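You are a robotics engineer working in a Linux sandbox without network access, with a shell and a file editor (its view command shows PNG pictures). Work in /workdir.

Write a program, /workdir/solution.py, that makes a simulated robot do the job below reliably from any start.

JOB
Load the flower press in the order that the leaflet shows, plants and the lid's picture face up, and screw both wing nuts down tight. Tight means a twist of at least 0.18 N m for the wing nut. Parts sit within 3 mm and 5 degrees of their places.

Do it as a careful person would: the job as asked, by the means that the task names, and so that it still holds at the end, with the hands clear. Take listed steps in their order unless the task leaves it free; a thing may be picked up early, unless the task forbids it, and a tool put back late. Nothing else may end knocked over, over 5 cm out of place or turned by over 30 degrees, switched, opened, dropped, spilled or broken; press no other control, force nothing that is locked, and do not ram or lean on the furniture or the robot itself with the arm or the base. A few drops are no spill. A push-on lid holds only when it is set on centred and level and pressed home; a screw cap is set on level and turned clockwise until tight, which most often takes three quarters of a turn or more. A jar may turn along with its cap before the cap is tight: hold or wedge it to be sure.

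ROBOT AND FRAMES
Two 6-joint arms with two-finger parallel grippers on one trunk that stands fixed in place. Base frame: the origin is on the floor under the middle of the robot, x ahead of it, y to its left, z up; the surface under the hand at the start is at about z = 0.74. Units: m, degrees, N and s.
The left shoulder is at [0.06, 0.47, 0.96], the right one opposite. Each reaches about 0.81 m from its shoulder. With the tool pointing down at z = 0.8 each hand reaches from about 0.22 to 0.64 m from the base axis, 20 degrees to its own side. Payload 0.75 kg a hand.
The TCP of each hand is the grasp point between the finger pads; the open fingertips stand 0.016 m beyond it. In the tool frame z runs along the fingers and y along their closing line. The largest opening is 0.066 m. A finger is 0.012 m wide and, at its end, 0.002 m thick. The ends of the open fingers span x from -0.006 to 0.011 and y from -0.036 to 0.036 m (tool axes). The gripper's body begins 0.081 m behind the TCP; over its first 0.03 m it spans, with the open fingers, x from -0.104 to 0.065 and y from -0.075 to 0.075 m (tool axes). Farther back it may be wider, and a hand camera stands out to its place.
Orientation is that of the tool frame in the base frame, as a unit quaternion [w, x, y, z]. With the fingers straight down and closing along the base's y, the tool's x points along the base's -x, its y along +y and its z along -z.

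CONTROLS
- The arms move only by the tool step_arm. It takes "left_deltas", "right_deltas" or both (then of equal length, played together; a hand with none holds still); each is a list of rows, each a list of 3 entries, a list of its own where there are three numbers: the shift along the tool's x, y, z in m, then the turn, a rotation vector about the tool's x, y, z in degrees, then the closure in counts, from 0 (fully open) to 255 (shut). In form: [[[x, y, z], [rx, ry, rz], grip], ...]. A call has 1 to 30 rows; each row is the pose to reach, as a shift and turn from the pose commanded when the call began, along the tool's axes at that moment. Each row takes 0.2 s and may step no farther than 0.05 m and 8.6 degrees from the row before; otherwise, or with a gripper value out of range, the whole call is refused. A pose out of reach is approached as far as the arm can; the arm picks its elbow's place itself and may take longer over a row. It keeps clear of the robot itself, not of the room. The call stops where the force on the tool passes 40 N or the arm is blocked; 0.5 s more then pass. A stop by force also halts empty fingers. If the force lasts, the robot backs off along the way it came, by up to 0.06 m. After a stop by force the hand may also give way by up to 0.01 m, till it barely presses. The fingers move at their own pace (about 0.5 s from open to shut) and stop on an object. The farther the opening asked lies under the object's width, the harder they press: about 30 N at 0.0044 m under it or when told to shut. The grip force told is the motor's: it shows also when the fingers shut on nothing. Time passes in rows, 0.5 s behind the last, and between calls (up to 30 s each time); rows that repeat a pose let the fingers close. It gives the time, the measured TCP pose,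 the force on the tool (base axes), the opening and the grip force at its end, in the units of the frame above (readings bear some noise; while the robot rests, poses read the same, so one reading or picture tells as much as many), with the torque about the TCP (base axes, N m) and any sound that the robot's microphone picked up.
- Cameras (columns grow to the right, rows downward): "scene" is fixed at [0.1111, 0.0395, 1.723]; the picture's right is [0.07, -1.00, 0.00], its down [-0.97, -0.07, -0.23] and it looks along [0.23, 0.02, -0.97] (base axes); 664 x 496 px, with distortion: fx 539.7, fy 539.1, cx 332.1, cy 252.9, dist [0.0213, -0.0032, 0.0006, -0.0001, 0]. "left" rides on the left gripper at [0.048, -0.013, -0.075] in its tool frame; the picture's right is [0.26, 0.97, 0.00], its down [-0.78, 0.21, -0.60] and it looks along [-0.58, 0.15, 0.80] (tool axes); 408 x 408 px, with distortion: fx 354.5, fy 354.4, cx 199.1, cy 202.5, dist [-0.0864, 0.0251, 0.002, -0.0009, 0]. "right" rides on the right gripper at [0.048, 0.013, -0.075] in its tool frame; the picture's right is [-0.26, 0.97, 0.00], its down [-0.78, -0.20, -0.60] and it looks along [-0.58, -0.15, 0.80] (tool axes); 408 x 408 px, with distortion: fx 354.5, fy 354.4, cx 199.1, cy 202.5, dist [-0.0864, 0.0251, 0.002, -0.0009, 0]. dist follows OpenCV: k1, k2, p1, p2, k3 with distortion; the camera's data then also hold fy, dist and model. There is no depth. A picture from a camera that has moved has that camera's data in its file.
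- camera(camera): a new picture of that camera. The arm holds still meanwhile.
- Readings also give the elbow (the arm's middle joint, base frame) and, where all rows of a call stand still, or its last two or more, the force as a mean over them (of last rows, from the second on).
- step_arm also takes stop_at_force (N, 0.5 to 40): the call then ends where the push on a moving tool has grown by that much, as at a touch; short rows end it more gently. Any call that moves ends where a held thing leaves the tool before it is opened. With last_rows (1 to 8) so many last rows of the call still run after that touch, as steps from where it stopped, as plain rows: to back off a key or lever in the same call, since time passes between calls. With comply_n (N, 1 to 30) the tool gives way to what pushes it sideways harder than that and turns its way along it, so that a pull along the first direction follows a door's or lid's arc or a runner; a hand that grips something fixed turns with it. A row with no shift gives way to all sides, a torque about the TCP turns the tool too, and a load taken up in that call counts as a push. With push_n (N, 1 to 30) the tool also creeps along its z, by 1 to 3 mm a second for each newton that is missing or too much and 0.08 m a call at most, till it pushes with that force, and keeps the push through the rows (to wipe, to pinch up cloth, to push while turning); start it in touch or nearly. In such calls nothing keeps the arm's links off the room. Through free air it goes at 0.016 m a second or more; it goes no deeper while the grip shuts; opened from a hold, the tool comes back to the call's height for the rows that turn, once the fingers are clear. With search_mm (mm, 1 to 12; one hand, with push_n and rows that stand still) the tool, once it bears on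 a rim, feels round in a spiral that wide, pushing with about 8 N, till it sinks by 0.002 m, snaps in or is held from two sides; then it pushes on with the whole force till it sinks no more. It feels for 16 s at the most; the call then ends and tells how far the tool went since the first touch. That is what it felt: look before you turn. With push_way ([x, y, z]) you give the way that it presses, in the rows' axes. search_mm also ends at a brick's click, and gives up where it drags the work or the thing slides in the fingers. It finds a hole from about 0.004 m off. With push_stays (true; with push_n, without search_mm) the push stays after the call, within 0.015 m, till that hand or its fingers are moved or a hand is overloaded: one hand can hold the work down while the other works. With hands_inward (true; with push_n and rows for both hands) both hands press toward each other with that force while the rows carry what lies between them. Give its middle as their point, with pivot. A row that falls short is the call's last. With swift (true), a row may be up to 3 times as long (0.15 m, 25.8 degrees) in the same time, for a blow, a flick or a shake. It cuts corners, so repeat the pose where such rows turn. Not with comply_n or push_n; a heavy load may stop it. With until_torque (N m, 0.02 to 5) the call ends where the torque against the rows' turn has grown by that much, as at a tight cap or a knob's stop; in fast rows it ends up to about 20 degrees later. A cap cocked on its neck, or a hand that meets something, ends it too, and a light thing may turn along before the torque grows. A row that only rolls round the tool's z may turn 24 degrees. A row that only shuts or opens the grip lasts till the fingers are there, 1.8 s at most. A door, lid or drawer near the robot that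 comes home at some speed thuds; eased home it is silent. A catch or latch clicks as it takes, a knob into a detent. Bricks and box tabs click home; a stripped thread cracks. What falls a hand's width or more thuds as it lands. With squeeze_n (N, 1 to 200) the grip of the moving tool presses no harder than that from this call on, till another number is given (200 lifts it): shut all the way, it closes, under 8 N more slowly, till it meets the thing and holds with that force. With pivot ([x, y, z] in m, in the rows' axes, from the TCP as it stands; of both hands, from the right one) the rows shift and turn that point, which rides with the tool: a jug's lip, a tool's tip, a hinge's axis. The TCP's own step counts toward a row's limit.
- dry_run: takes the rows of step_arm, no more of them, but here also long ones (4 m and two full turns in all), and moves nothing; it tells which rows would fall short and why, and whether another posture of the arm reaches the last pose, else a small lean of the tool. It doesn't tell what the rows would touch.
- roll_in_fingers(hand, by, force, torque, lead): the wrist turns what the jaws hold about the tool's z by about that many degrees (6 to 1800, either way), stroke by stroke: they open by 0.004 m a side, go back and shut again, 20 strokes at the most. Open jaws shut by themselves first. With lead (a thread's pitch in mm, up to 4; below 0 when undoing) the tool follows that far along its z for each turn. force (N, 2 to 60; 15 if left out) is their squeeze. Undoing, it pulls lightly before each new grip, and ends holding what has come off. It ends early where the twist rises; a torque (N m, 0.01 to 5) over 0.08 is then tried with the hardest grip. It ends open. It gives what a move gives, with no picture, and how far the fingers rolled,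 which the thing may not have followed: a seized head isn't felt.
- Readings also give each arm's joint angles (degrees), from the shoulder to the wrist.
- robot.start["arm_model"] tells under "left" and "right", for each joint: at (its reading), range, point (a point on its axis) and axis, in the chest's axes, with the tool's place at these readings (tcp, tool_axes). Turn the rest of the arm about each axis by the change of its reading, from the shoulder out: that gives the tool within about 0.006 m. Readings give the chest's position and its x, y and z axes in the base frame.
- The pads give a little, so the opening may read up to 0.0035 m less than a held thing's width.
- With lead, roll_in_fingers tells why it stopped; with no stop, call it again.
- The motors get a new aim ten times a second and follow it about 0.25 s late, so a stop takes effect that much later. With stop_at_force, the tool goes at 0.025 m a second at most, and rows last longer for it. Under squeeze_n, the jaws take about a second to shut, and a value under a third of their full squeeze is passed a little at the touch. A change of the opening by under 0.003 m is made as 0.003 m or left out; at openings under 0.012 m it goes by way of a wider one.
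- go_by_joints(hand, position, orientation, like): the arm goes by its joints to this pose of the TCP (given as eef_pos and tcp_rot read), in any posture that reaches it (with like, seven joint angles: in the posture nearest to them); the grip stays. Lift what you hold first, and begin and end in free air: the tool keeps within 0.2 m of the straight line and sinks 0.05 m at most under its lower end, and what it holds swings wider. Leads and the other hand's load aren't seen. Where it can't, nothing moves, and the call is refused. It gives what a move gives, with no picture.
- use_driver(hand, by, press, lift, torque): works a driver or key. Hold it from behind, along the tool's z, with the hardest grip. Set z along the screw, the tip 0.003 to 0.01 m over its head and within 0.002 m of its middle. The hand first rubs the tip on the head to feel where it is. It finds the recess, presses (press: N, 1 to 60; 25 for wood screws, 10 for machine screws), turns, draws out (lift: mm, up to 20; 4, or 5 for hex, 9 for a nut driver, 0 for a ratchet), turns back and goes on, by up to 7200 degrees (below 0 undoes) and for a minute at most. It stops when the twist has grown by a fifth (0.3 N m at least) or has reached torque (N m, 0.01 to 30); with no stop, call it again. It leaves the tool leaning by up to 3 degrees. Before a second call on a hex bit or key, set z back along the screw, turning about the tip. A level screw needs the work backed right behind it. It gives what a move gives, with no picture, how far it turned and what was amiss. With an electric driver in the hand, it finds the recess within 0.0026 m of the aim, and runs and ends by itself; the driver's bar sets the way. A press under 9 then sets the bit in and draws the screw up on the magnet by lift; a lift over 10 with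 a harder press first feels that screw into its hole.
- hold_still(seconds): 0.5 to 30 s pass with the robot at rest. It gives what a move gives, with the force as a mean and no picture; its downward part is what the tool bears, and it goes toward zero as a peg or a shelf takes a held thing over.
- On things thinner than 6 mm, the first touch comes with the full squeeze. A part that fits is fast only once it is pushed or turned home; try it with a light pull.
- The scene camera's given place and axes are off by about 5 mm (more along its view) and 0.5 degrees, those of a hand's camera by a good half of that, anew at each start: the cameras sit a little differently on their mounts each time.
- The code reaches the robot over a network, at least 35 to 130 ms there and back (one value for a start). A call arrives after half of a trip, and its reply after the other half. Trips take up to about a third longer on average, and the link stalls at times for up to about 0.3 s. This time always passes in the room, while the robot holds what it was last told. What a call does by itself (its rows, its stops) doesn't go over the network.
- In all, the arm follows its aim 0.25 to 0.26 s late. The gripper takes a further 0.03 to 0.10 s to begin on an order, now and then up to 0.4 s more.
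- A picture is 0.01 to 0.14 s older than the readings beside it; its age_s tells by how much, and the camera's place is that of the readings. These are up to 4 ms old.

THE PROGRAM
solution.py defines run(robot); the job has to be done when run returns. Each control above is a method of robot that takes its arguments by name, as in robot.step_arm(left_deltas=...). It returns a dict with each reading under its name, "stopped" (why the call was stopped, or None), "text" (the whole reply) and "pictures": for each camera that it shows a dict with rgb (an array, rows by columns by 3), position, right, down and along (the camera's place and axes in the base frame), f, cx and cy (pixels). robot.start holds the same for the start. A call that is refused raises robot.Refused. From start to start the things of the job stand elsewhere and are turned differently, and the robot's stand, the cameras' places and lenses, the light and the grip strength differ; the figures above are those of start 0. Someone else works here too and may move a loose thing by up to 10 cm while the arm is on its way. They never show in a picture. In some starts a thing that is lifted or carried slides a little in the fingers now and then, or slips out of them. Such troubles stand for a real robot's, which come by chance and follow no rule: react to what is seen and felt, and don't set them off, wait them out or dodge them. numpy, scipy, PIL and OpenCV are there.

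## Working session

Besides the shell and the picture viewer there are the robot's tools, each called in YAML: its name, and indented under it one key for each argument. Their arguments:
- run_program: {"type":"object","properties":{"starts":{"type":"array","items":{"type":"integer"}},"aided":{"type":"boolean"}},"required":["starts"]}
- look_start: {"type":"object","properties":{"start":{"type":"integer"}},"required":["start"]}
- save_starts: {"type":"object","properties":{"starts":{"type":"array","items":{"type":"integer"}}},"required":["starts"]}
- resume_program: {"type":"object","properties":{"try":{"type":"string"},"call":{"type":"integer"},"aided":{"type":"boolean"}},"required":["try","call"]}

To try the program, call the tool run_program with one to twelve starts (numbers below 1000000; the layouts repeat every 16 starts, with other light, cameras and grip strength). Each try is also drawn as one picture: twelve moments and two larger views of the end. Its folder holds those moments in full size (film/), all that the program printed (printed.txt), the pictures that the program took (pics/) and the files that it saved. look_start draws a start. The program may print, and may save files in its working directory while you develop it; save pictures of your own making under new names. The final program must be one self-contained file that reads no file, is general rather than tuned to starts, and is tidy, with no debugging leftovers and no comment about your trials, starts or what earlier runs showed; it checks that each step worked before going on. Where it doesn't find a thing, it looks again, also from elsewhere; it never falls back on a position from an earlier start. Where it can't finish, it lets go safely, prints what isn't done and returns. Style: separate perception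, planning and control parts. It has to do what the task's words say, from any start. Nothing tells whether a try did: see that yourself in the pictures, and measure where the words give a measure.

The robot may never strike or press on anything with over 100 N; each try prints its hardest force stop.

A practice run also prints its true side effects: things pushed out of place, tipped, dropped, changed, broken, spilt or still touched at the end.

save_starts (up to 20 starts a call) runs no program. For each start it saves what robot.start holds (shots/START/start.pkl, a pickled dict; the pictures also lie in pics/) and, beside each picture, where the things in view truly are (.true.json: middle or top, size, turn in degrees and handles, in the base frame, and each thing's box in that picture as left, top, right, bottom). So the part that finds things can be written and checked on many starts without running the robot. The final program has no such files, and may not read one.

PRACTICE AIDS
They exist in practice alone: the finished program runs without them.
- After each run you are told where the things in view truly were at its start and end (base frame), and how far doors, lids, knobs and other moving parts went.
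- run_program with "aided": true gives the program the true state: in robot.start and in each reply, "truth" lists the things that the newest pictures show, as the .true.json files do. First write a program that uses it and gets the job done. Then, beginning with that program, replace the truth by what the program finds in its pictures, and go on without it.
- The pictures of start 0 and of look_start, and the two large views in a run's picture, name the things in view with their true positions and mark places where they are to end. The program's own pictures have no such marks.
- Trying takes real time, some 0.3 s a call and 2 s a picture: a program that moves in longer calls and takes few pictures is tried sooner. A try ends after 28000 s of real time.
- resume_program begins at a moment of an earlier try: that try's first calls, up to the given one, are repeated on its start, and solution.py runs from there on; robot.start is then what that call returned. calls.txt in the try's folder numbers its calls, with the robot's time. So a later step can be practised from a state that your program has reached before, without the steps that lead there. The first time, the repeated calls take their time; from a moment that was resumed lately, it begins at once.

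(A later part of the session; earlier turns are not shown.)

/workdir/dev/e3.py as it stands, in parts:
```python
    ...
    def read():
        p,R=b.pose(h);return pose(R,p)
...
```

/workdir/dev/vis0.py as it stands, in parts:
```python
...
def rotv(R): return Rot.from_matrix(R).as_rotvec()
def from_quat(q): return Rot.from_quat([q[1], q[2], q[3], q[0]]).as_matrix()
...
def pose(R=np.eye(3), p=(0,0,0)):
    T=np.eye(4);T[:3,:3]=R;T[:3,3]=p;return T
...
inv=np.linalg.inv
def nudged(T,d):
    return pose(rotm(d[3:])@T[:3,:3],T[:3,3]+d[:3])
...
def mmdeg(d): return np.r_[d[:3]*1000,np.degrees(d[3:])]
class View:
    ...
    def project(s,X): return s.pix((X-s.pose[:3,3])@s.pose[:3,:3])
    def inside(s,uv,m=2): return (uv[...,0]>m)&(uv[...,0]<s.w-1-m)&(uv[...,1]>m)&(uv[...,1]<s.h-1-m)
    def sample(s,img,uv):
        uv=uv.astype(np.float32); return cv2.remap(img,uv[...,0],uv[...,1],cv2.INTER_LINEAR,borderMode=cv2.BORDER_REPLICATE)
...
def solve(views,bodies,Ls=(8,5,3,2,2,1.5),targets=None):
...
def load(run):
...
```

View /workdir/view/a.png

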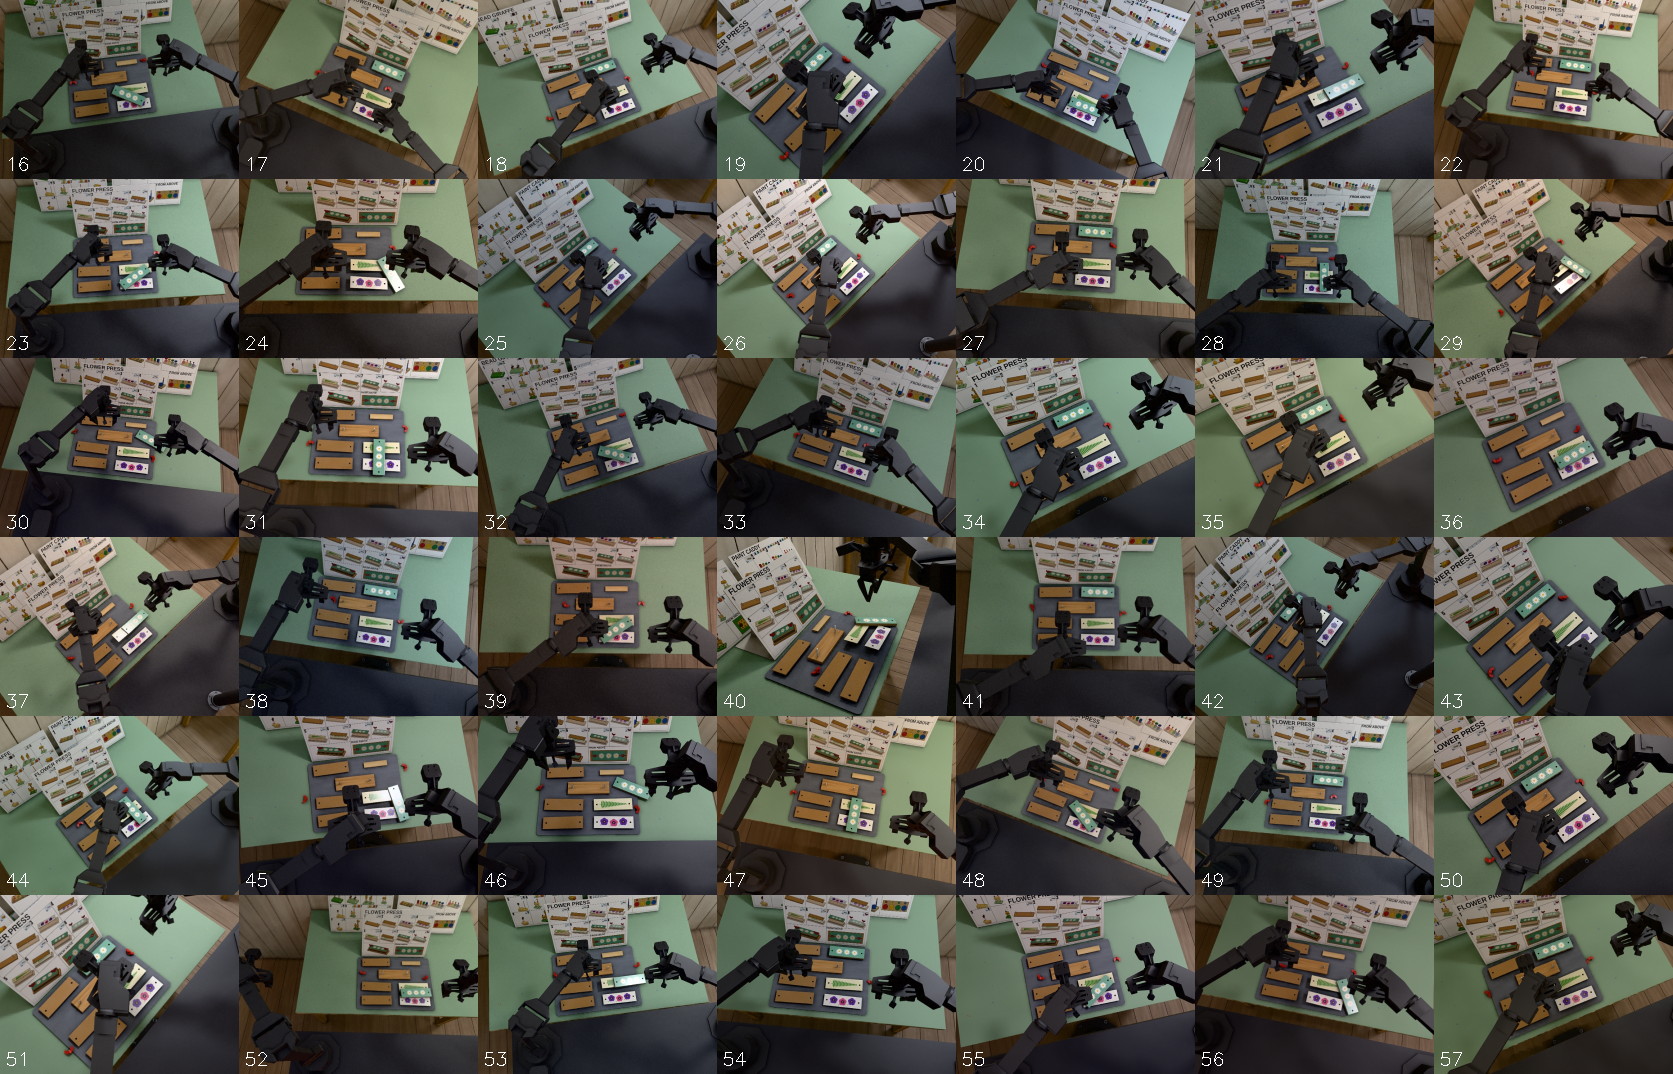

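View /workdir/view/b.png

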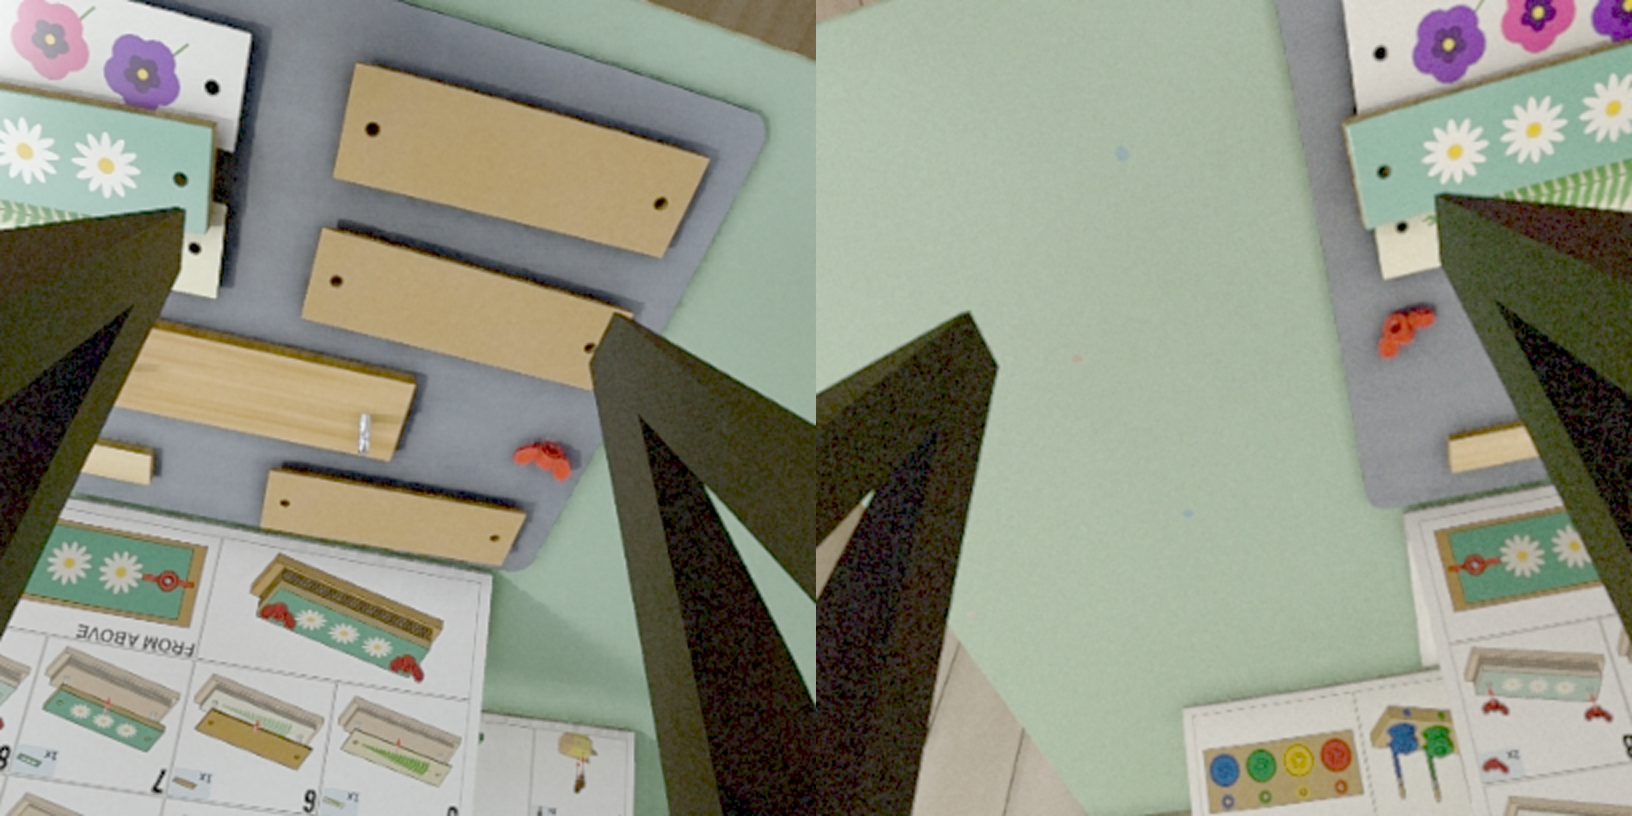

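```bash
cd /workdir/dev; cat > t5.py <<'EOF'
from vis0 import *
from scipy.optimize import least_squares
from scipy.sparse import lil_matrix
V=[]
for s in range(60):
    d=pickle.load(open(f'../shots/{s}/start.pkl','rb'))
    for h in('left','right'):
        v=View(d['pictures'][h]);v.h_=h;v.s=s;v.gap=d[h+'_finger_gap']
        v.pose=inv(pose(from_quat(d[h+'_tcp_rot']),d[h+'_eef_pos']))@v.pose;V.append(v)
NOM={}
for h in('left','right'):
    P=np.array([v.pose for v in V if v.h_==h]);M=P.mean(0);u,_,vt=np.linalg.svd(M[:3,:3]);M[:3,:3]=u@vt;NOM[h]=M
    print(h,M[:3,3]*1000,P[:,:3,3].std(0)*1000);print(np.round(M[:3,:3].T,4).tolist(), rotv(M[:3,:3]).round(5).tolist())
def hit(v,uv,y):
    n=cv2.undistortPoints(np.array([[uv]],float),np.array([[v.f[0],0,v.c[0]],[0,v.f[1],v.c[1]],[0,0,1]]),v.dist)[0,0]
    d=v.pose[:3,:3]@np.r_[n,1];p=v.pose[:3,3];return p+d*(y-p[1])/d[1]
v=V[8]
for uv,y in[((91.5,104),-.033),((90.5,135),-.033),((0,320),-.033),((308.5,156),.033),((294.5,182.5),.033),((334,408),.033),((0,118.5),-.045),((408,212),.045),((0,118.5),-.05),((408,212),.05)]:
    print(uv,hit(v,uv,y)*1000)
def model(g,gap):
    P=[];T=[];S=[]
    for sg in(-1,1):
        y=gap/2
        A=np.array([g[0],y,g[1]]);B=np.array([g[2],y,g[3]]);C=np.array([g[4],y,-.025]);A2=A+[0,g[7],0];D=np.array([g[5],y+g[6],-.015])
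        for a,b,t in((A,B,np.linspace(.25,.75,8)),(B,C,np.linspace(.06,.9,16)),(D,A2,np.linspace(.2,.85,14))):
            P.append((a+t[:,None]*(b-a))*[1,sg,1]);T.append(np.tile((b-a)*[1,sg,1]/np.linalg.norm(b-a),(len(t),1)));S.append(np.full(len(t),sg))
    return np.vstack(P),np.vstack(T),np.concatenate(S)
def meas(v,g,L):
    P,T,S=model(g,v.gap);u=v.project(P);t=v.project(P+1e-4*T)-u;t/=np.linalg.norm(t,axis=1)[:,None];n=np.c_[t[:,1],-t[:,0]]*-S[:,None]
    k=np.arange(-L-1,L+1.01,.5);gray=v.img.max(2)
    prof=sum(v.sample(gray,u[:,None]+k[None,:,None]*n[:,None]+s*t[:,None]) for s in(-1,0,1))/3
    d=prof[:,2:]-prof[:,:-2];kk=k[1:-1]
    dark=np.maximum.accumulate(prof,1)[:,:-2]
    j=(d/(dark+15)**1)[:,1:-1].argmax(1)+1;i=np.arange(len(j))
    for _ in range(4): j=np.clip(j+(d[i,np.minimum(j+1,len(kk)-1)]>d[i,j]),1,len(kk)-2)
    a,c,e=d[i,j-1],d[i,j],d[i,j+1];off=kk[j]+np.clip(.25*(a-e)/np.minimum(a-2*c+e,-1e-6),-.5,.5)
    ok=(c>5)&v.inside(u,6)
    return u+off[:,None]*n,n,ok
g=np.array([.0065,.016,-.003,.016,-.011,.016,.018,.0015])
for v in V: v.d=np.zeros(6)
sig=np.r_[[.002]*3,[.004]*3]
for L in(25,15,8,4,3,2,2):
    for v in V:
        v.pose=nudged(NOM[v.h_],v.d);v.m=meas(v,g,L)
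    def res1(g,v,d):
        v.pose=nudged(NOM[v.h_],d);u,n,ok=v.m
        return np.r_[((v.project(model(g,v.gap)[0])-u)*n).sum(1)*ok,0.5*d/sig]
    for it in range(2):
        Hs=np.diag(1/np.array([.01,.01,.01,.01,.02,.02,.02,.01])**2);gs=np.zeros(8);st=[]
        for v in V:
            r=res1(g,v,v.d);Jg=np.array([(res1(g+1e-6*e,v,v.d)-r)/1e-6 for e in np.eye(8)]).T;Jd=np.array([(res1(g,v,v.d+1e-6*e)-r)/1e-6 for e in np.eye(6)]).T
            w=1/(1+(r/max(.5,L/4))**2);w[-6:]=1
            A=inv(Jd.T@(Jd*w[:,None]));Bm=Jd.T@(Jg*w[:,None]);c=Jd.T@(w*r)
            Hs+=Jg.T@(Jg*w[:,None])-Bm.T@A@Bm;gs+=Jg.T@(w*r)-Bm.T@A@c;st.append((A,Bm,c));v.r=r[:-6][v.m[2]]
        dg=-np.linalg.solve(Hs,gs);g=g+dg
        for v,(A,Bm,c) in zip(V,st): v.d=v.d-A@(c+Bm@dg)
    print(L,g*1000,np.median(np.abs(np.concatenate([v.r for v in V]))))
for h in('left','right'):
    D=np.array([mmdeg(v.d) for v in V if v.h_==h]);print(h,D.mean(0),D.std(0),abs(D).max(0))
for v in V:
    if v.s in(0,3,10): print(v.s,v.h_,mmdeg(np.r_[NOM[v.h_][:3,:3].T@v.d[:3],NOM[v.h_][:3,:3].T@v.d[3:]]),len(v.r),np.median(abs(v.r)))
EOF
python3 t5.py
```

```text
left [ 48.307 -12.626 -74.094] [0.777 0.788 0.251]
[[0.2563, 0.9666, 0.0003], [-0.7756, 0.2058, -0.5967], [-0.5769, 0.1527, 0.8024]] [-0.54367, -0.4187, 1.26389]
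right [ 48.144  12.661 -74.947] [0.517 0.513 0.356]
[[-0.2564, 0.9666, -0.0003], [-0.7757, -0.206, -0.5965], [-0.5766, -0.1528, 0.8026]] [-0.44817, -0.58213, 1.75979]
(91.5, 104) [  2.894 -33.     26.755]
(90.5, 135) [ -9.075 -33.     29.736]
(0, 320) [-13.997 -33.    -36.454]
(308.5, 156) [ 6.816 33.    18.753]
(294.5, 182.5) [-3.367 33.    19.223]
(334, 408) [-15.858  33.    -43.734]
(0, 118.5) [  9.444 -45.     -5.324]
(408, 212) [ 14.507  45.    -13.972]
(0, 118.5) [  3.617 -50.      5.013]
(408, 212) [11.54  50.    -8.679]
25 [ 9.507 20.608 -1.67  19.933 -9.352 18.062  2.438 -7.188] 0.5630828281716626
15 [ 11.619  16.766  -1.761  16.789  -8.642  16.337   9.672 -12.182] 0.3247834532443917
8 [ 8.9   16.726 -1.769 16.939 -8.725 17.175  6.489 -0.857] 0.23560634575654887
4 [ 9.531 16.819 -1.701 16.974 -8.733 17.309  6.113 -3.065] 0.159806880815683
3 [ 9.663 16.763 -1.635 16.907 -8.75  17.372  6.009 -3.614] 0.16775523489351707
2 [ 9.79  16.636 -1.504 16.764 -8.808 17.416  5.853 -3.901] 0.16749065292664156
2 [ 9.769 16.739 -1.453 16.871 -8.902 17.405  6.077 -3.807] 0.16006137720132851
left [ 0.042  1.085 -0.859  0.813  0.012 -0.242] [2.104 1.494 2.562 0.166 0.144 0.152] [5.544 5.254 7.692 1.114 0.32  0.538]
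right [-0.042 -0.776  0.737 -0.906 -0.013  0.308] [1.665 1.831 2.916 0.166 0.129 0.154] [ 4.644  4.782 10.859  1.292  0.357  0.781]
0 left [ 1.547  1.378 -2.535  0.226 -0.477 -0.75 ] 74 0.13091801482726093
0 right [-1.561 -2.502 -3.993  0.573  0.396  0.756] 74 0.2718111710887453
3 left [-0.343  0.616 -3.923  0.312 -0.548 -0.628] 74 0.1403418273246541
3 right [-0.264 -0.135 -3.814  0.206  0.561  0.811] 73 0.16062133864247352
10 left [ 2.206  0.86  -0.644  0.191 -0.356 -0.821] 76 0.1577972838136431
10 right [-0.27  -0.543  0.714  0.248  0.593  0.928] 73 0.1427145907075787
```

```bash
cd /workdir/dev; python3 - <<'EOF'
s=open('t5.py').read()
s=s.replace("def model(g,gap):","def model(G,v):\n    gap=v.gap")
s=s.replace("        y=gap/2\n","        y=gap/2;g=G[:8] if (sg<0)==(v.h_=='left') else G[8:]\n")
s=s.replace("model(g,v.gap)","model(g,v)")
s=s.replace("g=np.array([.0065,.016,-.003,.016,-.011,.016,.018,.0015])","g=np.array([.009,.016,-.002,.016,-.009,.016,.018,.0015]*2)")
s=s.replace("A2=A+[0,g[7],0];D=np.array([g[5],y+g[6],-.015])","A2=np.array([g[6],y+.002,.016]);D=np.array([.0157,y+g[5],-.015])")
s=s.replace("A=np.array([g[0],y,g[1]]);B=np.array([g[2],y,g[3]])","A=np.array([.0095,y,g[1]]);B=np.array([g[2],y,g[3]])")
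s=s.replace(".016,.018,.0015]*2)",".014,.0095,.0015]*2)")
s=s.replace("np.diag(1/np.array([.01,.01,.01,.01,.02,.02,.02,.01])**2);gs=np.zeros(8)","np.eye(16)/.01**2;gs=np.zeros(16)").replace("np.eye(8)","np.eye(16)")
s=s.replace("for uv,y in[","for uv,y in[] and[")
s=s.replace("v.pose=nudged(NOM[v.h_],v.d)","v.pose=nudged(v.nom,v.d)").replace("v.pose=nudged(NOM[v.h_],d)","v.pose=nudged(v.nom,d)").replace("for v in V: v.d=np.zeros(6)","for v in V: v.d=np.zeros(6);v.nom=NOM[v.h_] if len(sys.argv)>1 else v.pose.copy()").replace("from vis0 import *","from vis0 import *\nimport sys")
open('t5b.py','w').write(s)
EOF
python3 t5b.py | tail -10; python3 t5b.py nom | tail -9; python3 - <<'EOF'
from vis0 import *
for s in range(8):
    d=pickle.load(open(f'../shots/{s}/start.pkl','rb'))
    o=[]
    for h in('left','right'):
        v=View(d['pictures'][h]);T=inv(pose(from_quat(d[h+'_tcp_rot']),d[h+'_eef_pos']))@v.pose;o+=[T[:3,3]*1000,np.degrees(rotv(T[:3,:3]))]
    print(*o)
EOF
```

```text
2 [ 9.    18.911 -3.56  19.603 -7.132 10.801  7.853  1.5    9.    15.43  -1.406 15.442 -9.827 10.095  8.095  1.5  ] 0.09329350449541386
2 [ 9.    19.013 -3.614 19.713 -7.199 10.78   7.847  1.5    9.    15.398 -1.381 15.413 -9.792 10.142  8.108  1.5  ] 0.09301699639722091
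left [-0.234  0.352 -0.684 -0.038  0.007  0.002] [2.345 1.459 2.683 0.251 0.231 0.189] [6.791 3.631 9.263 0.745 0.534 0.383]
right [-0.295 -0.134  0.872 -0.083 -0.012  0.024] [1.836 1.575 3.075 0.294 0.197 0.214] [ 4.97   4.067 11.218  0.708  0.582  0.612]
0 left [-0.001  2.253 -1.849  0.059  0.1   -0.096] 76 0.0719271977404797
0 right [-0.981 -2.991 -4.158  0.641  0.171  0.017] 76 0.10832419628588835
3 left [ 0.453  0.555 -4.242  0.322 -0.223  0.032] 76 0.10280873897022791
3 right [-0.823  0.345 -3.34   0.173  0.333  0.031] 75 0.0742082814700665
10 left [ 0.226  1.262 -0.339 -0.041  0.308 -0.146] 75 0.10849729833735437
10 right [ 0.363 -1.016  0.624  0.093  0.331  0.167] 75 0.08735085000819325
2 [ 9.    19.005 -3.598 19.698 -7.182 10.809  7.856  1.5    9.    15.408 -1.387 15.421 -9.8   10.136  8.108  1.5  ] 0.09275555573286945
left [-0.236  0.344 -0.687 -0.037  0.007 -0.001] [2.101 1.182 2.609 0.251 0.239 0.195] [5.928 3.915 7.798 0.713 0.545 0.599]
right [-0.29  -0.133  0.875 -0.082 -0.012  0.019] [1.669 1.458 2.983 0.287 0.195 0.208] [ 4.369  3.532 11.187  0.722  0.614  0.598]
0 left [ 0.728  1.478 -2.311  0.096  0.046 -0.087] 76 0.08108490125177731
0 right [-1.325 -2.339 -3.769  0.657  0.148 -0.063] 76 0.10799164657341542
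3 left [-0.721  0.801 -3.76   0.267 -0.262  0.096] 76 0.1187110048769876
3 right [ 0.    -0.082 -3.625  0.131  0.327  0.031] 75 0.07159535603427292
10 left [ 1.131  0.789 -0.47  -0.041  0.306 -0.131] 75 0.09968008170778599
10 right [ 0.125 -0.496  0.919  0.106  0.274  0.198] 75 0.09335343125234775
[ 49.364 -12.109 -74.022] [-31.068 -24.027  72.441] [ 47.452  12.134 -75.065] [-25.584 -33.342 100.772]
[ 48.49  -11.65  -74.008] [-31.112 -24.047  72.397] [ 46.654  11.67  -72.556] [-25.614 -33.363 100.797]
[ 49.09  -12.654 -74.258] [-31.168 -24.061  72.321] [ 47.78   12.639 -75.129] [-25.747 -33.471 100.69 ]
[ 47.558 -13.656 -73.846] [-31.211 -24.054  72.464] [ 48.466  13.636 -74.883] [-25.718 -33.446 100.828]
[ 48.191 -11.754 -74.054] [-31.06  -24.022  72.403] [ 48.453  12.139 -74.91 ] [-25.539 -33.494 100.812]
[ 49.034 -13.648 -74.073] [-31.194 -23.879  72.369] [ 47.724  13.276 -75.165] [-25.584 -33.28  100.887]
[ 48.872 -12.147 -74.411] [-31.168 -23.878  72.472] [ 47.476  11.98  -74.894] [-25.685 -33.262 100.812]
[ 48.362 -14.054 -74.139] [-31.075 -24.004  72.487] [ 47.899  13.584 -75.162] [-25.547 -33.337 100.843]
```

```bash
cd /workdir; ls; ls dev runs; wc -l dev/*.py; cat dev/lib0.py dev/kin0.py
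```

```text
dev
pics
runs
shots
solution.py
start0
view
dev:
e1.py
e2.py
e3.py
kin0.py
lib0.py
mont.py
t1.py
t2.py
t3.py
t4.py
t5.py
t5b.py
vis0.py

runs:
002_start2
003_start0
004_start10
004_start3
005_start3
006_start3
   40 dev/e1.py
   35 dev/e2.py
   36 dev/e3.py
   23 dev/kin0.py
   57 dev/lib0.py
   16 dev/mont.py
   22 dev/t1.py
   35 dev/t2.py
   18 dev/t3.py
   11 dev/t4.py
   61 dev/t5.py
   63 dev/t5b.py
  161 dev/vis0.py
  578 total
import numpy as np, pickle, time, os
from scipy.spatial.transform import Rotation as Rot
np.set_printoptions(precision=4, suppress=True, linewidth=200)

def rotm(v):
    return Rot.from_rotvec(v).as_matrix()
def rotv(R):
    return Rot.from_matrix(R).as_rotvec()
def from_quat(q):
    return Rot.from_quat([q[1], q[2], q[3], q[0]]).as_matrix()
def to_quat(R):
    x, y, z, w = Rot.from_matrix(R).as_quat()
    return [float(w), float(x), float(y), float(z)]
def Rz(d): return rotm([0, 0, np.radians(d)])
def Ry(d): return rotm([0, np.radians(d), 0])
def Rx(d): return rotm([np.radians(d), 0, 0])
DOWN = np.diag([-1., 1., -1.])

class Rob:
    def __init__(s, robot):
        s.r = robot; s.last = dict(robot.start); s.grip = {'left': 0, 'right': 0}; s.log = []; s.n = 0
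    def take(s, name, rep, **kw):
        s.n += 1
        s.last.update(rep); s.log.append((name, kw, rep)); return rep
    def pose(s, h):
        return np.array(s.last[h + '_eef_pos']), from_quat(s.last[h + '_tcp_rot'])
    def step(s, h, rows, **kw):
        rows = [[[float(x) for x in a], [float(x) for x in b], int(g)] for a, b, g in rows]
        return s.take('step', s.r.step_arm(**{h + '_deltas': rows}, **kw), h=h, rows=rows, **kw)
    def shift(s, h, dp, dR=None, n=None, hold=0, v=0.03, w=6, **kw):
        p, R = s.pose(h)
        a = R.T @ np.asarray(dp, float)
        b = np.zeros(3) if dR is None else np.degrees(R.T @ rotv(dR))
        n = n or int(max(1, np.ceil(np.linalg.norm(a) / v), np.ceil(np.linalg.norm(b) / w)))
        if n + hold > 30:
            s.shift(h, np.asarray(dp) / 2, None if dR is None else rotm(rotv(dR) / 2), v=v, w=w, **kw)
            return s.shift(h, np.asarray(dp) / 2, None if dR is None else rotm(rotv(dR) / 2), v=v, w=w, hold=hold, **kw)
        rows = [(a * min(1, (i + 1) / n), b * min(1, (i + 1) / n), s.grip[h]) for i in range(n + hold)]
        return s.step(h, rows, **kw)
    def move(s, h, p1, R1, it=1, **kw):
        for _ in range(it):
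            p, R = s.pose(h)
            rep = s.shift(h, np.asarray(p1) - p, R1 @ R.T, **kw)
        return rep
    def setgrip(s, h, g, n=1, **kw):
        s.grip[h] = g
        return s.step(h, [((0, 0, 0), (0, 0, 0), g)] * n, **kw)
    def cam(s, c):
        return s.take('cam', s.r.camera(camera=c), c=c)
    def save(s):
        pickle.dump((s.r.start, s.log), open('log.pkl', 'wb'))
    def show(s, h, tag=''):
        l = s.last
        print(s.n, tag, 't', l['time_s'], l[h + '_eef_pos'], np.degrees(rotv(s.pose(h)[1] @ DOWN.T)).round(2), 'q', l[h + '_joint angles'], 'F', l[h + '_ft_force'], l[h + '_ft_torque'], 'gap', l[h + '_finger_gap'], l[h + '_grasp_force'], l['stopped'])
def thing(truth, name, k=0):
    th = truth['things'] if isinstance(truth, dict) else truth
    return [t for t in th if t['name'] == name][k]
def pose(R=np.eye(3), p=(0,0,0)):
    T=np.eye(4);T[:3,:3]=R;T[:3,3]=p;return T
inv=np.linalg.inv
def diff(A,B):
    return np.r_[A[:3,3]-B[:3,3],rotv(A[:3,:3]@B[:3,:3].T)]
JI=[0,1,3,4,5,6]
class Kin:
    def __init__(s,am,chest):
        s.at=np.radians(np.array(am['at'])[JI]);s.ax=np.array(am['axis'])[JI];s.ax/=np.linalg.norm(s.ax,axis=1)[:,None]
        s.pt=np.array(am['point'])[JI]+chest
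        u,_,vt=np.linalg.svd(np.array(am['tool_axes']).T);s.T0=pose(u@vt,np.array(am['tcp'])+chest)
    def fk(s,q,jac=False):
        T=np.eye(4);F=[]
        for a,p,d in zip(s.ax,s.pt,q-s.at):
            F.append((T[:3,:3]@p+T[:3,3],T[:3,:3]@a));R=rotm(a*d);T=T@pose(R,p-R@p)
        T=T@s.T0
        return (T,np.array([np.r_[np.cross(a,T[:3,3]-p),a] for p,a in F]).T) if jac else T
    def ik(s,T,q):
        q=q.copy()
        for _ in range(30):
            A,J=s.fk(q,True);d=np.linalg.solve(J.T@J+1e-6*np.eye(6),J.T@diff(T,A));q+=d*min(1,.3/(abs(d).max()+1e-12))
            if abs(d).max()<1e-6: break
        return q
```

```bash
cd /workdir; cat dev/vis0.py; cat dev/e2.py; cat dev/mont.py
```

```text
import numpy as np, cv2, pickle, json, glob
from scipy.spatial.transform import Rotation as Rot
np.set_printoptions(precision=3, suppress=True, linewidth=200)
def rotm(v): return Rot.from_rotvec(v).as_matrix()
def rotv(R): return Rot.from_matrix(R).as_rotvec()
def from_quat(q): return Rot.from_quat([q[1], q[2], q[3], q[0]]).as_matrix()
def Rz(d): return rotm([0, 0, np.radians(d)])
def Ry(d): return rotm([0, np.radians(d), 0])
def Rx(d): return rotm([np.radians(d), 0, 0])
def pose(R=np.eye(3), p=(0,0,0)):
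    T=np.eye(4);T[:3,:3]=R;T[:3,3]=p;return T
def apply(T,X): return X@T[:3,:3].T+T[:3,3]
inv=np.linalg.inv
def nudged(T,d):
    return pose(rotm(d[3:])@T[:3,:3],T[:3,3]+d[:3])
def diff(A,B):
    return np.r_[A[:3,3]-B[:3,3],rotv(A[:3,:3]@B[:3,:3].T)]
def mmdeg(d): return np.r_[d[:3]*1000,np.degrees(d[3:])]
class View:
    def __init__(s,pic):
        R=np.column_stack([pic['right'],pic['down'],pic['along']]);u,_,vt=np.linalg.svd(R)
        s.pose=pose(u@vt,pic['position']); s.read=s.pose.copy()
        s.rgb=pic['rgb']; s.img=pic['rgb'].astype(np.float32)
        s.f=np.array([pic['f'],pic['fy']]); s.c=np.array([pic['cx'],pic['cy']]); s.dist=np.array(pic['dist'],float)
        s.h,s.w=s.rgb.shape[:2]; s.sigma=None; s.prior=s.pose.copy()
    def pix(s,C):
        z=np.maximum(C[...,2],1e-3); x=np.clip(C[...,0]/z,-1.2,1.2); y=np.clip(C[...,1]/z,-1.2,1.2)
        k1,k2,p1,p2,k3=s.dist; r2=x*x+y*y; g=1+r2*(k1+r2*(k2+r2*k3))
        return np.stack([x*g+2*p1*x*y+p2*(r2+2*x*x),y*g+p1*(r2+2*y*y)+2*p2*x*y],-1)*s.f+s.c
    def project(s,X): return s.pix((X-s.pose[:3,3])@s.pose[:3,:3])
    def inside(s,uv,m=2): return (uv[...,0]>m)&(uv[...,0]<s.w-1-m)&(uv[...,1]>m)&(uv[...,1]<s.h-1-m)
    def sample(s,img,uv):
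        uv=uv.astype(np.float32); return cv2.remap(img,uv[...,0],uv[...,1],cv2.INTER_LINEAR,borderMode=cv2.BORDER_REPLICATE)
def rect(l,w,z,step=0.004,inset=0.003):
    P=[];N=[]
    for ax,half,other in((0,l/2,w/2),(1,w/2,l/2)):
        t=np.linspace(-other+inset,other-inset,int(2*other/step))
        for sg in(-1,1):
            p=np.zeros((len(t),3));p[:,ax]=sg*half;p[:,1-ax]=t;p[:,2]=z
            n=np.zeros((len(t),3));n[:,ax]=sg;P.append(p);N.append(n)
    return np.vstack(P),np.vstack(N)
def circle(c,r,n=12,sg=-1):
    a=np.arange(n)*2*np.pi/n;d=np.c_[np.cos(a),np.sin(a),0*a]
    return np.asarray(c)+r*d,sg*d
HOLE=0.075;HR=0.0035;BASE_T=0.012
class Body:
    def __init__(s,kind,T,size):
        s.kind=kind;s.pose=T;s.prior=T.copy();s.sigma=None;s.size=np.array(size)
        parts=[rect(size[0],size[1],0,inset=0.02 if kind=='board' else 0.003)]
        s.nrect=len(parts[0][0])
        if kind in('card','pansy','fern','lid'):
            parts+=[circle([x,0,0],HR) for x in(-HOLE,HOLE)]
        s.P=np.vstack([p for p,n in parts]);s.N=np.vstack([n for p,n in parts])
        s.T=np.cross([0,0,1],s.N)
    def blocks(s,eye,X):
        e=apply(inv(s.pose),eye);d=apply(inv(s.pose),X)-e
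        lo=np.array([-s.size[0]/2-.001,-s.size[1]/2-.001,-s.size[2]]);hi=np.array([s.size[0]/2+.001,s.size[1]/2+.001,0])
        with np.errstate(divide='ignore',invalid='ignore'):
            a=(lo-e)/d;b=(hi-e)/d
        t0=np.minimum(a,b).max(1);t1=np.maximum(a,b).min(1)
        return (t0<t1)&(t0<0.995)&(t1>0)
def samples(v,b,bodies):
    X=apply(b.pose,b.P);R=b.pose[:3,:3]
    u=v.project(X);t=v.project(X+1e-4*b.T@R.T)-u;o=v.project(X+1e-4*b.N@R.T)-u
    n=np.c_[t[:,1],-t[:,0]];n/=np.linalg.norm(n,axis=1)[:,None]+1e-12;n*=np.sign((n*o).sum(1))[:,None]
    ok=v.inside(u,4)&(((X-v.pose[:3,3])@v.pose[:3,2])>0.02)
    for q in bodies:
        if q is not b and q.kind!='board': ok&=~q.blocks(v.pose[:3,3],X)
    return X,u,n,ok
def measure(v,b,bodies,L):
    X,u,n,ok=samples(v,b,bodies)
    if L>4: ok[b.nrect:]=False
    idx=np.flatnonzero(ok)
    if len(idx)==0: return None
    u=u[idx];n=n[idx];t=np.c_[-n[:,1],n[:,0]]
    k=np.arange(-L-2.5,L+2.51,0.5)
    prof=sum(v.sample(v.img,u[:,None]+k[None,:,None]*n[:,None]+s*t[:,None]) for s in(-1,0,1))/3
    d=(prof[:,3:]+prof[:,2:-1]-prof[:,1:-2]-prof[:,:-3])/2; kk=k[1:-2]+.25
    g=np.linalg.norm(d,axis=2)
    m=4
    if b.kind!='board':
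        ins=prof[:,:len(kk)-2*m]
        ref=np.median(prof[:,:max(2,len(k)//2-4)].reshape(-1,3),0)
        g=g*(d.sum(2)<0)
    gc=g[:,m:-m];pk=(gc>=g[:,m-1:-m-1])&(gc>g[:,m+1:len(kk)-m+1])
    sc=gc*pk*np.exp(-.5*(kk[m:-m]/(L*.8))**2)
    j=sc.argmax(1);i=np.arange(len(j));good=sc[i,j]>5;j=j+m
    a,c,e=g[i,j-1],g[i,j],g[i,j+1]
    off=kk[j]+.5*.5*(a-e)/np.minimum(a-2*c+e,-1e-6)
    return dict(v=v,b=b,idx=idx[good],n=n[good],u=(u+off[:,None]*n)[good],g=c[good])
def solve(views,bodies,Ls=(8,5,3,2,2,1.5),targets=None):
    free=[x for x in list(views)+list(bodies) if x.sigma is not None];col={id(x):6*i for i,x in enumerate(free)}
    for L in Ls:
        M=[m for v in views for b in (targets or bodies) if (m:=measure(v,b,bodies,L)) is not None]
        for it in range(3):
            H=np.zeros((6*len(free),)*2);gv=np.zeros(len(H))
            for x in free:
                c=col[id(x)];H[c:c+6,c:c+6]+=np.diag(1/x.sigma**2);gv[c:c+6]+=diff(x.prior,x.pose)/x.sigma**2
            for m in M:
                v,b=m['v'],m['b'];X=apply(b.pose,b.P[m['idx']]);C=(X-v.pose[:3,3])@v.pose[:3,:3]
                r=((m['u']-v.pix(C))*m['n']).sum(1);m['r']=r
                nf=m['n']*v.f/C[:,2:];a=np.c_[nf,-(nf*C[:,:2]).sum(1)/C[:,2]]@v.pose[:3,:3].T
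                w=1/(1+(r/max(0.4,L/4))**2)**2/max(0.5,L/3)**2
                if b.kind=='board': w=w*0.3
                J=np.zeros((len(r),len(H)))
                for x,sg in((b,1),(v,-1)):
                    if id(x) in col: J[:,col[id(x)]:col[id(x)]+6]=sg*np.c_[a,np.cross(X-x.pose[:3,3],a)]
                H+=J.T@(J*w[:,None]);gv+=J.T@(w*r)
            d=np.linalg.solve(H,gv)
            for x in free: x.pose=nudged(x.pose,d[col[id(x)]:col[id(x)]+6])
    C=inv(H)
    for x in free: x.sd=np.sqrt(np.diag(C))[col[id(x)]:col[id(x)]+6]
    return M
def search(v,bodies,pivot,sig,rng=np.random.default_rng(0),N=4000):
    S=[samples(v,b,bodies) for b in bodies if b.kind!='board']
    X=np.vstack([s[0][:b.nrect:2] for s,b in zip(S,[b for b in bodies if b.kind!='board'])]);n=np.vstack([s[2][:b.nrect:2] for s,b in zip(S,[b for b in bodies if b.kind!='board'])])
    k=v.inside(v.project(X),-40);X=X[k];n=n[k]
    gray=np.sqrt(v.img.max(2)); T0=v.pose.copy()
    D=rng.normal(size=(N,6))*sig
    for sb,keep,sp in((7,60,.3),(4,30,.12),(2.5,15,.05),(1.5,5,0)):
        g=cv2.GaussianBlur(gray,(0,0),sb);G=np.dstack([cv2.Sobel(g,cv2.CV_32F,1,0),cv2.Sobel(g,cv2.CV_32F,0,1)])*sb/8
        G/=np.linalg.norm(G,axis=2,keepdims=True)+0.5
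        R=Rot.from_rotvec(D[:,3:]).as_matrix()
        p=pivot+D[:,:3]+R@(T0[:3,3]-pivot);Rc=R@T0[:3,:3]
        u=v.pix((X[None]-p[:,None])@Rc)
        sc=(-(v.sample(G,u)*n).sum(2)*v.inside(u)).clip(0).__pow__(2).sum(1)-.5*((D/sig)**2).sum(1)*.2
        o=np.argsort(-sc)[:keep];best=pose(Rc[o[0]],p[o[0]])
        D=np.repeat(D[o],1500//keep,0);D=D+rng.normal(size=D.shape)*sig*sp
    v.pose=best
def draw(v,bodies,M=None,sc=2):
    im=cv2.resize((255*(v.rgb[:,:,::-1]/255)**.75).astype(np.uint8),None,fx=sc,fy=sc,interpolation=cv2.INTER_CUBIC)
    for b in bodies:
        X,u,n,ok=samples(v,b,bodies)
        for q in u[ok]: cv2.circle(im,tuple(np.round(((q+.5)*sc-.5)*16).astype(int)),12,(255,255,0),-1,cv2.LINE_AA,4)
        if b.kind=='base':
            for x in(-HOLE,HOLE):
                for z in (0,0.046-BASE_T):
                    for q in v.project(apply(b.pose,circle([x,0,z],0.0025,8)[0])): cv2.circle(im,tuple(np.round(((q+.5)*sc-.5)*16).astype(int)),10,(255,0,255),-1,cv2.LINE_AA,4)
    return im
KIND={'flower press base':'base','corrugated card':'card','pansy blotter':'pansy','fern blotter':'fern','flower press lid':'lid','flower press board':'board'}
def bodies_from_truth(th):
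    B=[]
    for t in th:
        k=KIND.get(t['name'])
        if not k: continue
        sz=list(t['size']);z=t['foot_top_z'][1]
        if k=='base': sz[2]=BASE_T;z=0.746+BASE_T
        if k=='board': sz[2]=0.006;z=0.746
        B.append(Body(k,pose(Rz(t['yaw']),[*t['centre'][:2],z]),sz))
    return B
def load(run):
    start,log=pickle.load(open(glob.glob(f'/workdir/runs/{run}')[0]+'/log.pkl','rb'))
    last=dict(start);out=[]
    for name,kw,rep in log:
        last.update(rep)
        if name=='cam':
            v=View(rep['pictures'][kw['c']]);v.name=kw['c']
            if v.name!='scene':
                v.tcp=pose(from_quat(last[v.name+'_tcp_rot']),last[v.name+'_eef_pos']);v.q=np.array(last[v.name+'_joint angles'])
            v.last=dict(last);out.append(v)
    return start,log,out
def run(robot):
    b = Rob(robot)
    try:
        main(b)
    finally:
        b.save()
def look_pose(h, target, az, el, dist):
    # tool pose whose camera looks at target (upper-middle of picture) from azimuth az, elevation el
    tilt = (90 - el) - 26
    R = Rz(az) @ Ry(-tilt) @ DOWN
    d = Rz(az) @ np.array([np.cos(np.radians(el)), 0, -np.sin(np.radians(el))])
    cam = np.asarray(target) - dist * d
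    return cam - R @ np.array([0.048, -0.013 if h == 'left' else 0.013, -0.075]), R
def main(b):
    base = np.array(thing(b.r.start['truth'], 'flower press base')['centre'])
    b.move('right', [0.25, -0.38, 1.0], DOWN)
    b.move('left', [0.25, 0.45, 1.0], DOWN)
    b.cam('scene')
    h = 'right'
    for az, el, dist, off in [(50, 45, .3, 0), (50, 40, .25, 0), (30, 45, .28, 0), (70, 45, .28, 0), (50, 60, .3, 0), (50, 30, .3, 0), (20, 64, .3, -.1), (90, 64, .25, -.1), (-20, 64, .25, -.15), (50, 45, .3, 0)]:
        p, R = look_pose(h, base + [off / 2, off, 0], az, el, dist)
        b.move(h, p, R, it=2); b.show(h); b.cam(h)
    b.move('right', [0.25, -0.38, 1.0], DOWN)
    h = 'left'
    for az, el, dist, off in [(-40, 45, .3, 0), (-40, 40, .25, 0), (-10, 45, .28, 0), (-70, 45, .28, 0), (-90, 64, .3, 0), (-90, 30, .25, 0), (0, 64, .3, .1), (60, 64, .25, .1), (-130, 64, .25, .1), (-40, 45, .3, 0)]:
        p, R = look_pose(h, base + [-off / 2, off, 0], az, el, dist)
        b.move(h, p, R, it=2); b.show(h); b.cam(h)
    for ax in range(3):
        for sg in [1] * 4 + [-1] * 7 + [1] * 3:
            d = np.zeros(3); d[ax] = 0.003 * sg
            b.shift(h, d); b.cam(h)
    for ax in range(3):
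        for sg in [1] * 3 + [-1] * 5 + [1] * 2:
            d = np.zeros(3); d[ax] = np.radians(1.0) * sg
            b.shift(h, [0, 0, 0], rotm(d)); b.cam(h)
import sys,glob,cv2,numpy as np,os
def mont(files,out,cols=4,scale=1.0):
    ims=[]
    for f in files:
        im=cv2.imread(f)
        im=cv2.resize(im,None,fx=scale,fy=scale,interpolation=cv2.INTER_CUBIC if scale>1 else cv2.INTER_AREA)
        cv2.putText(im,os.path.basename(f)[:-4],(4,16),0,0.5,(0,255,255),1)
        ims.append(im)
    H=max(i.shape[0] for i in ims);W=max(i.shape[1] for i in ims)
    rows=(len(ims)+cols-1)//cols
    M=np.zeros((rows*H,cols*W,3),np.uint8)
    for k,i in enumerate(ims):
        M[k//cols*H:k//cols*H+i.shape[0],k%cols*W:k%cols*W+i.shape[1]]=i
    cv2.imwrite(out,M)
if __name__=='__main__':
    mont(sys.argv[3:],'/workdir/view/m.png',int(sys.argv[1]),float(sys.argv[2]))
```

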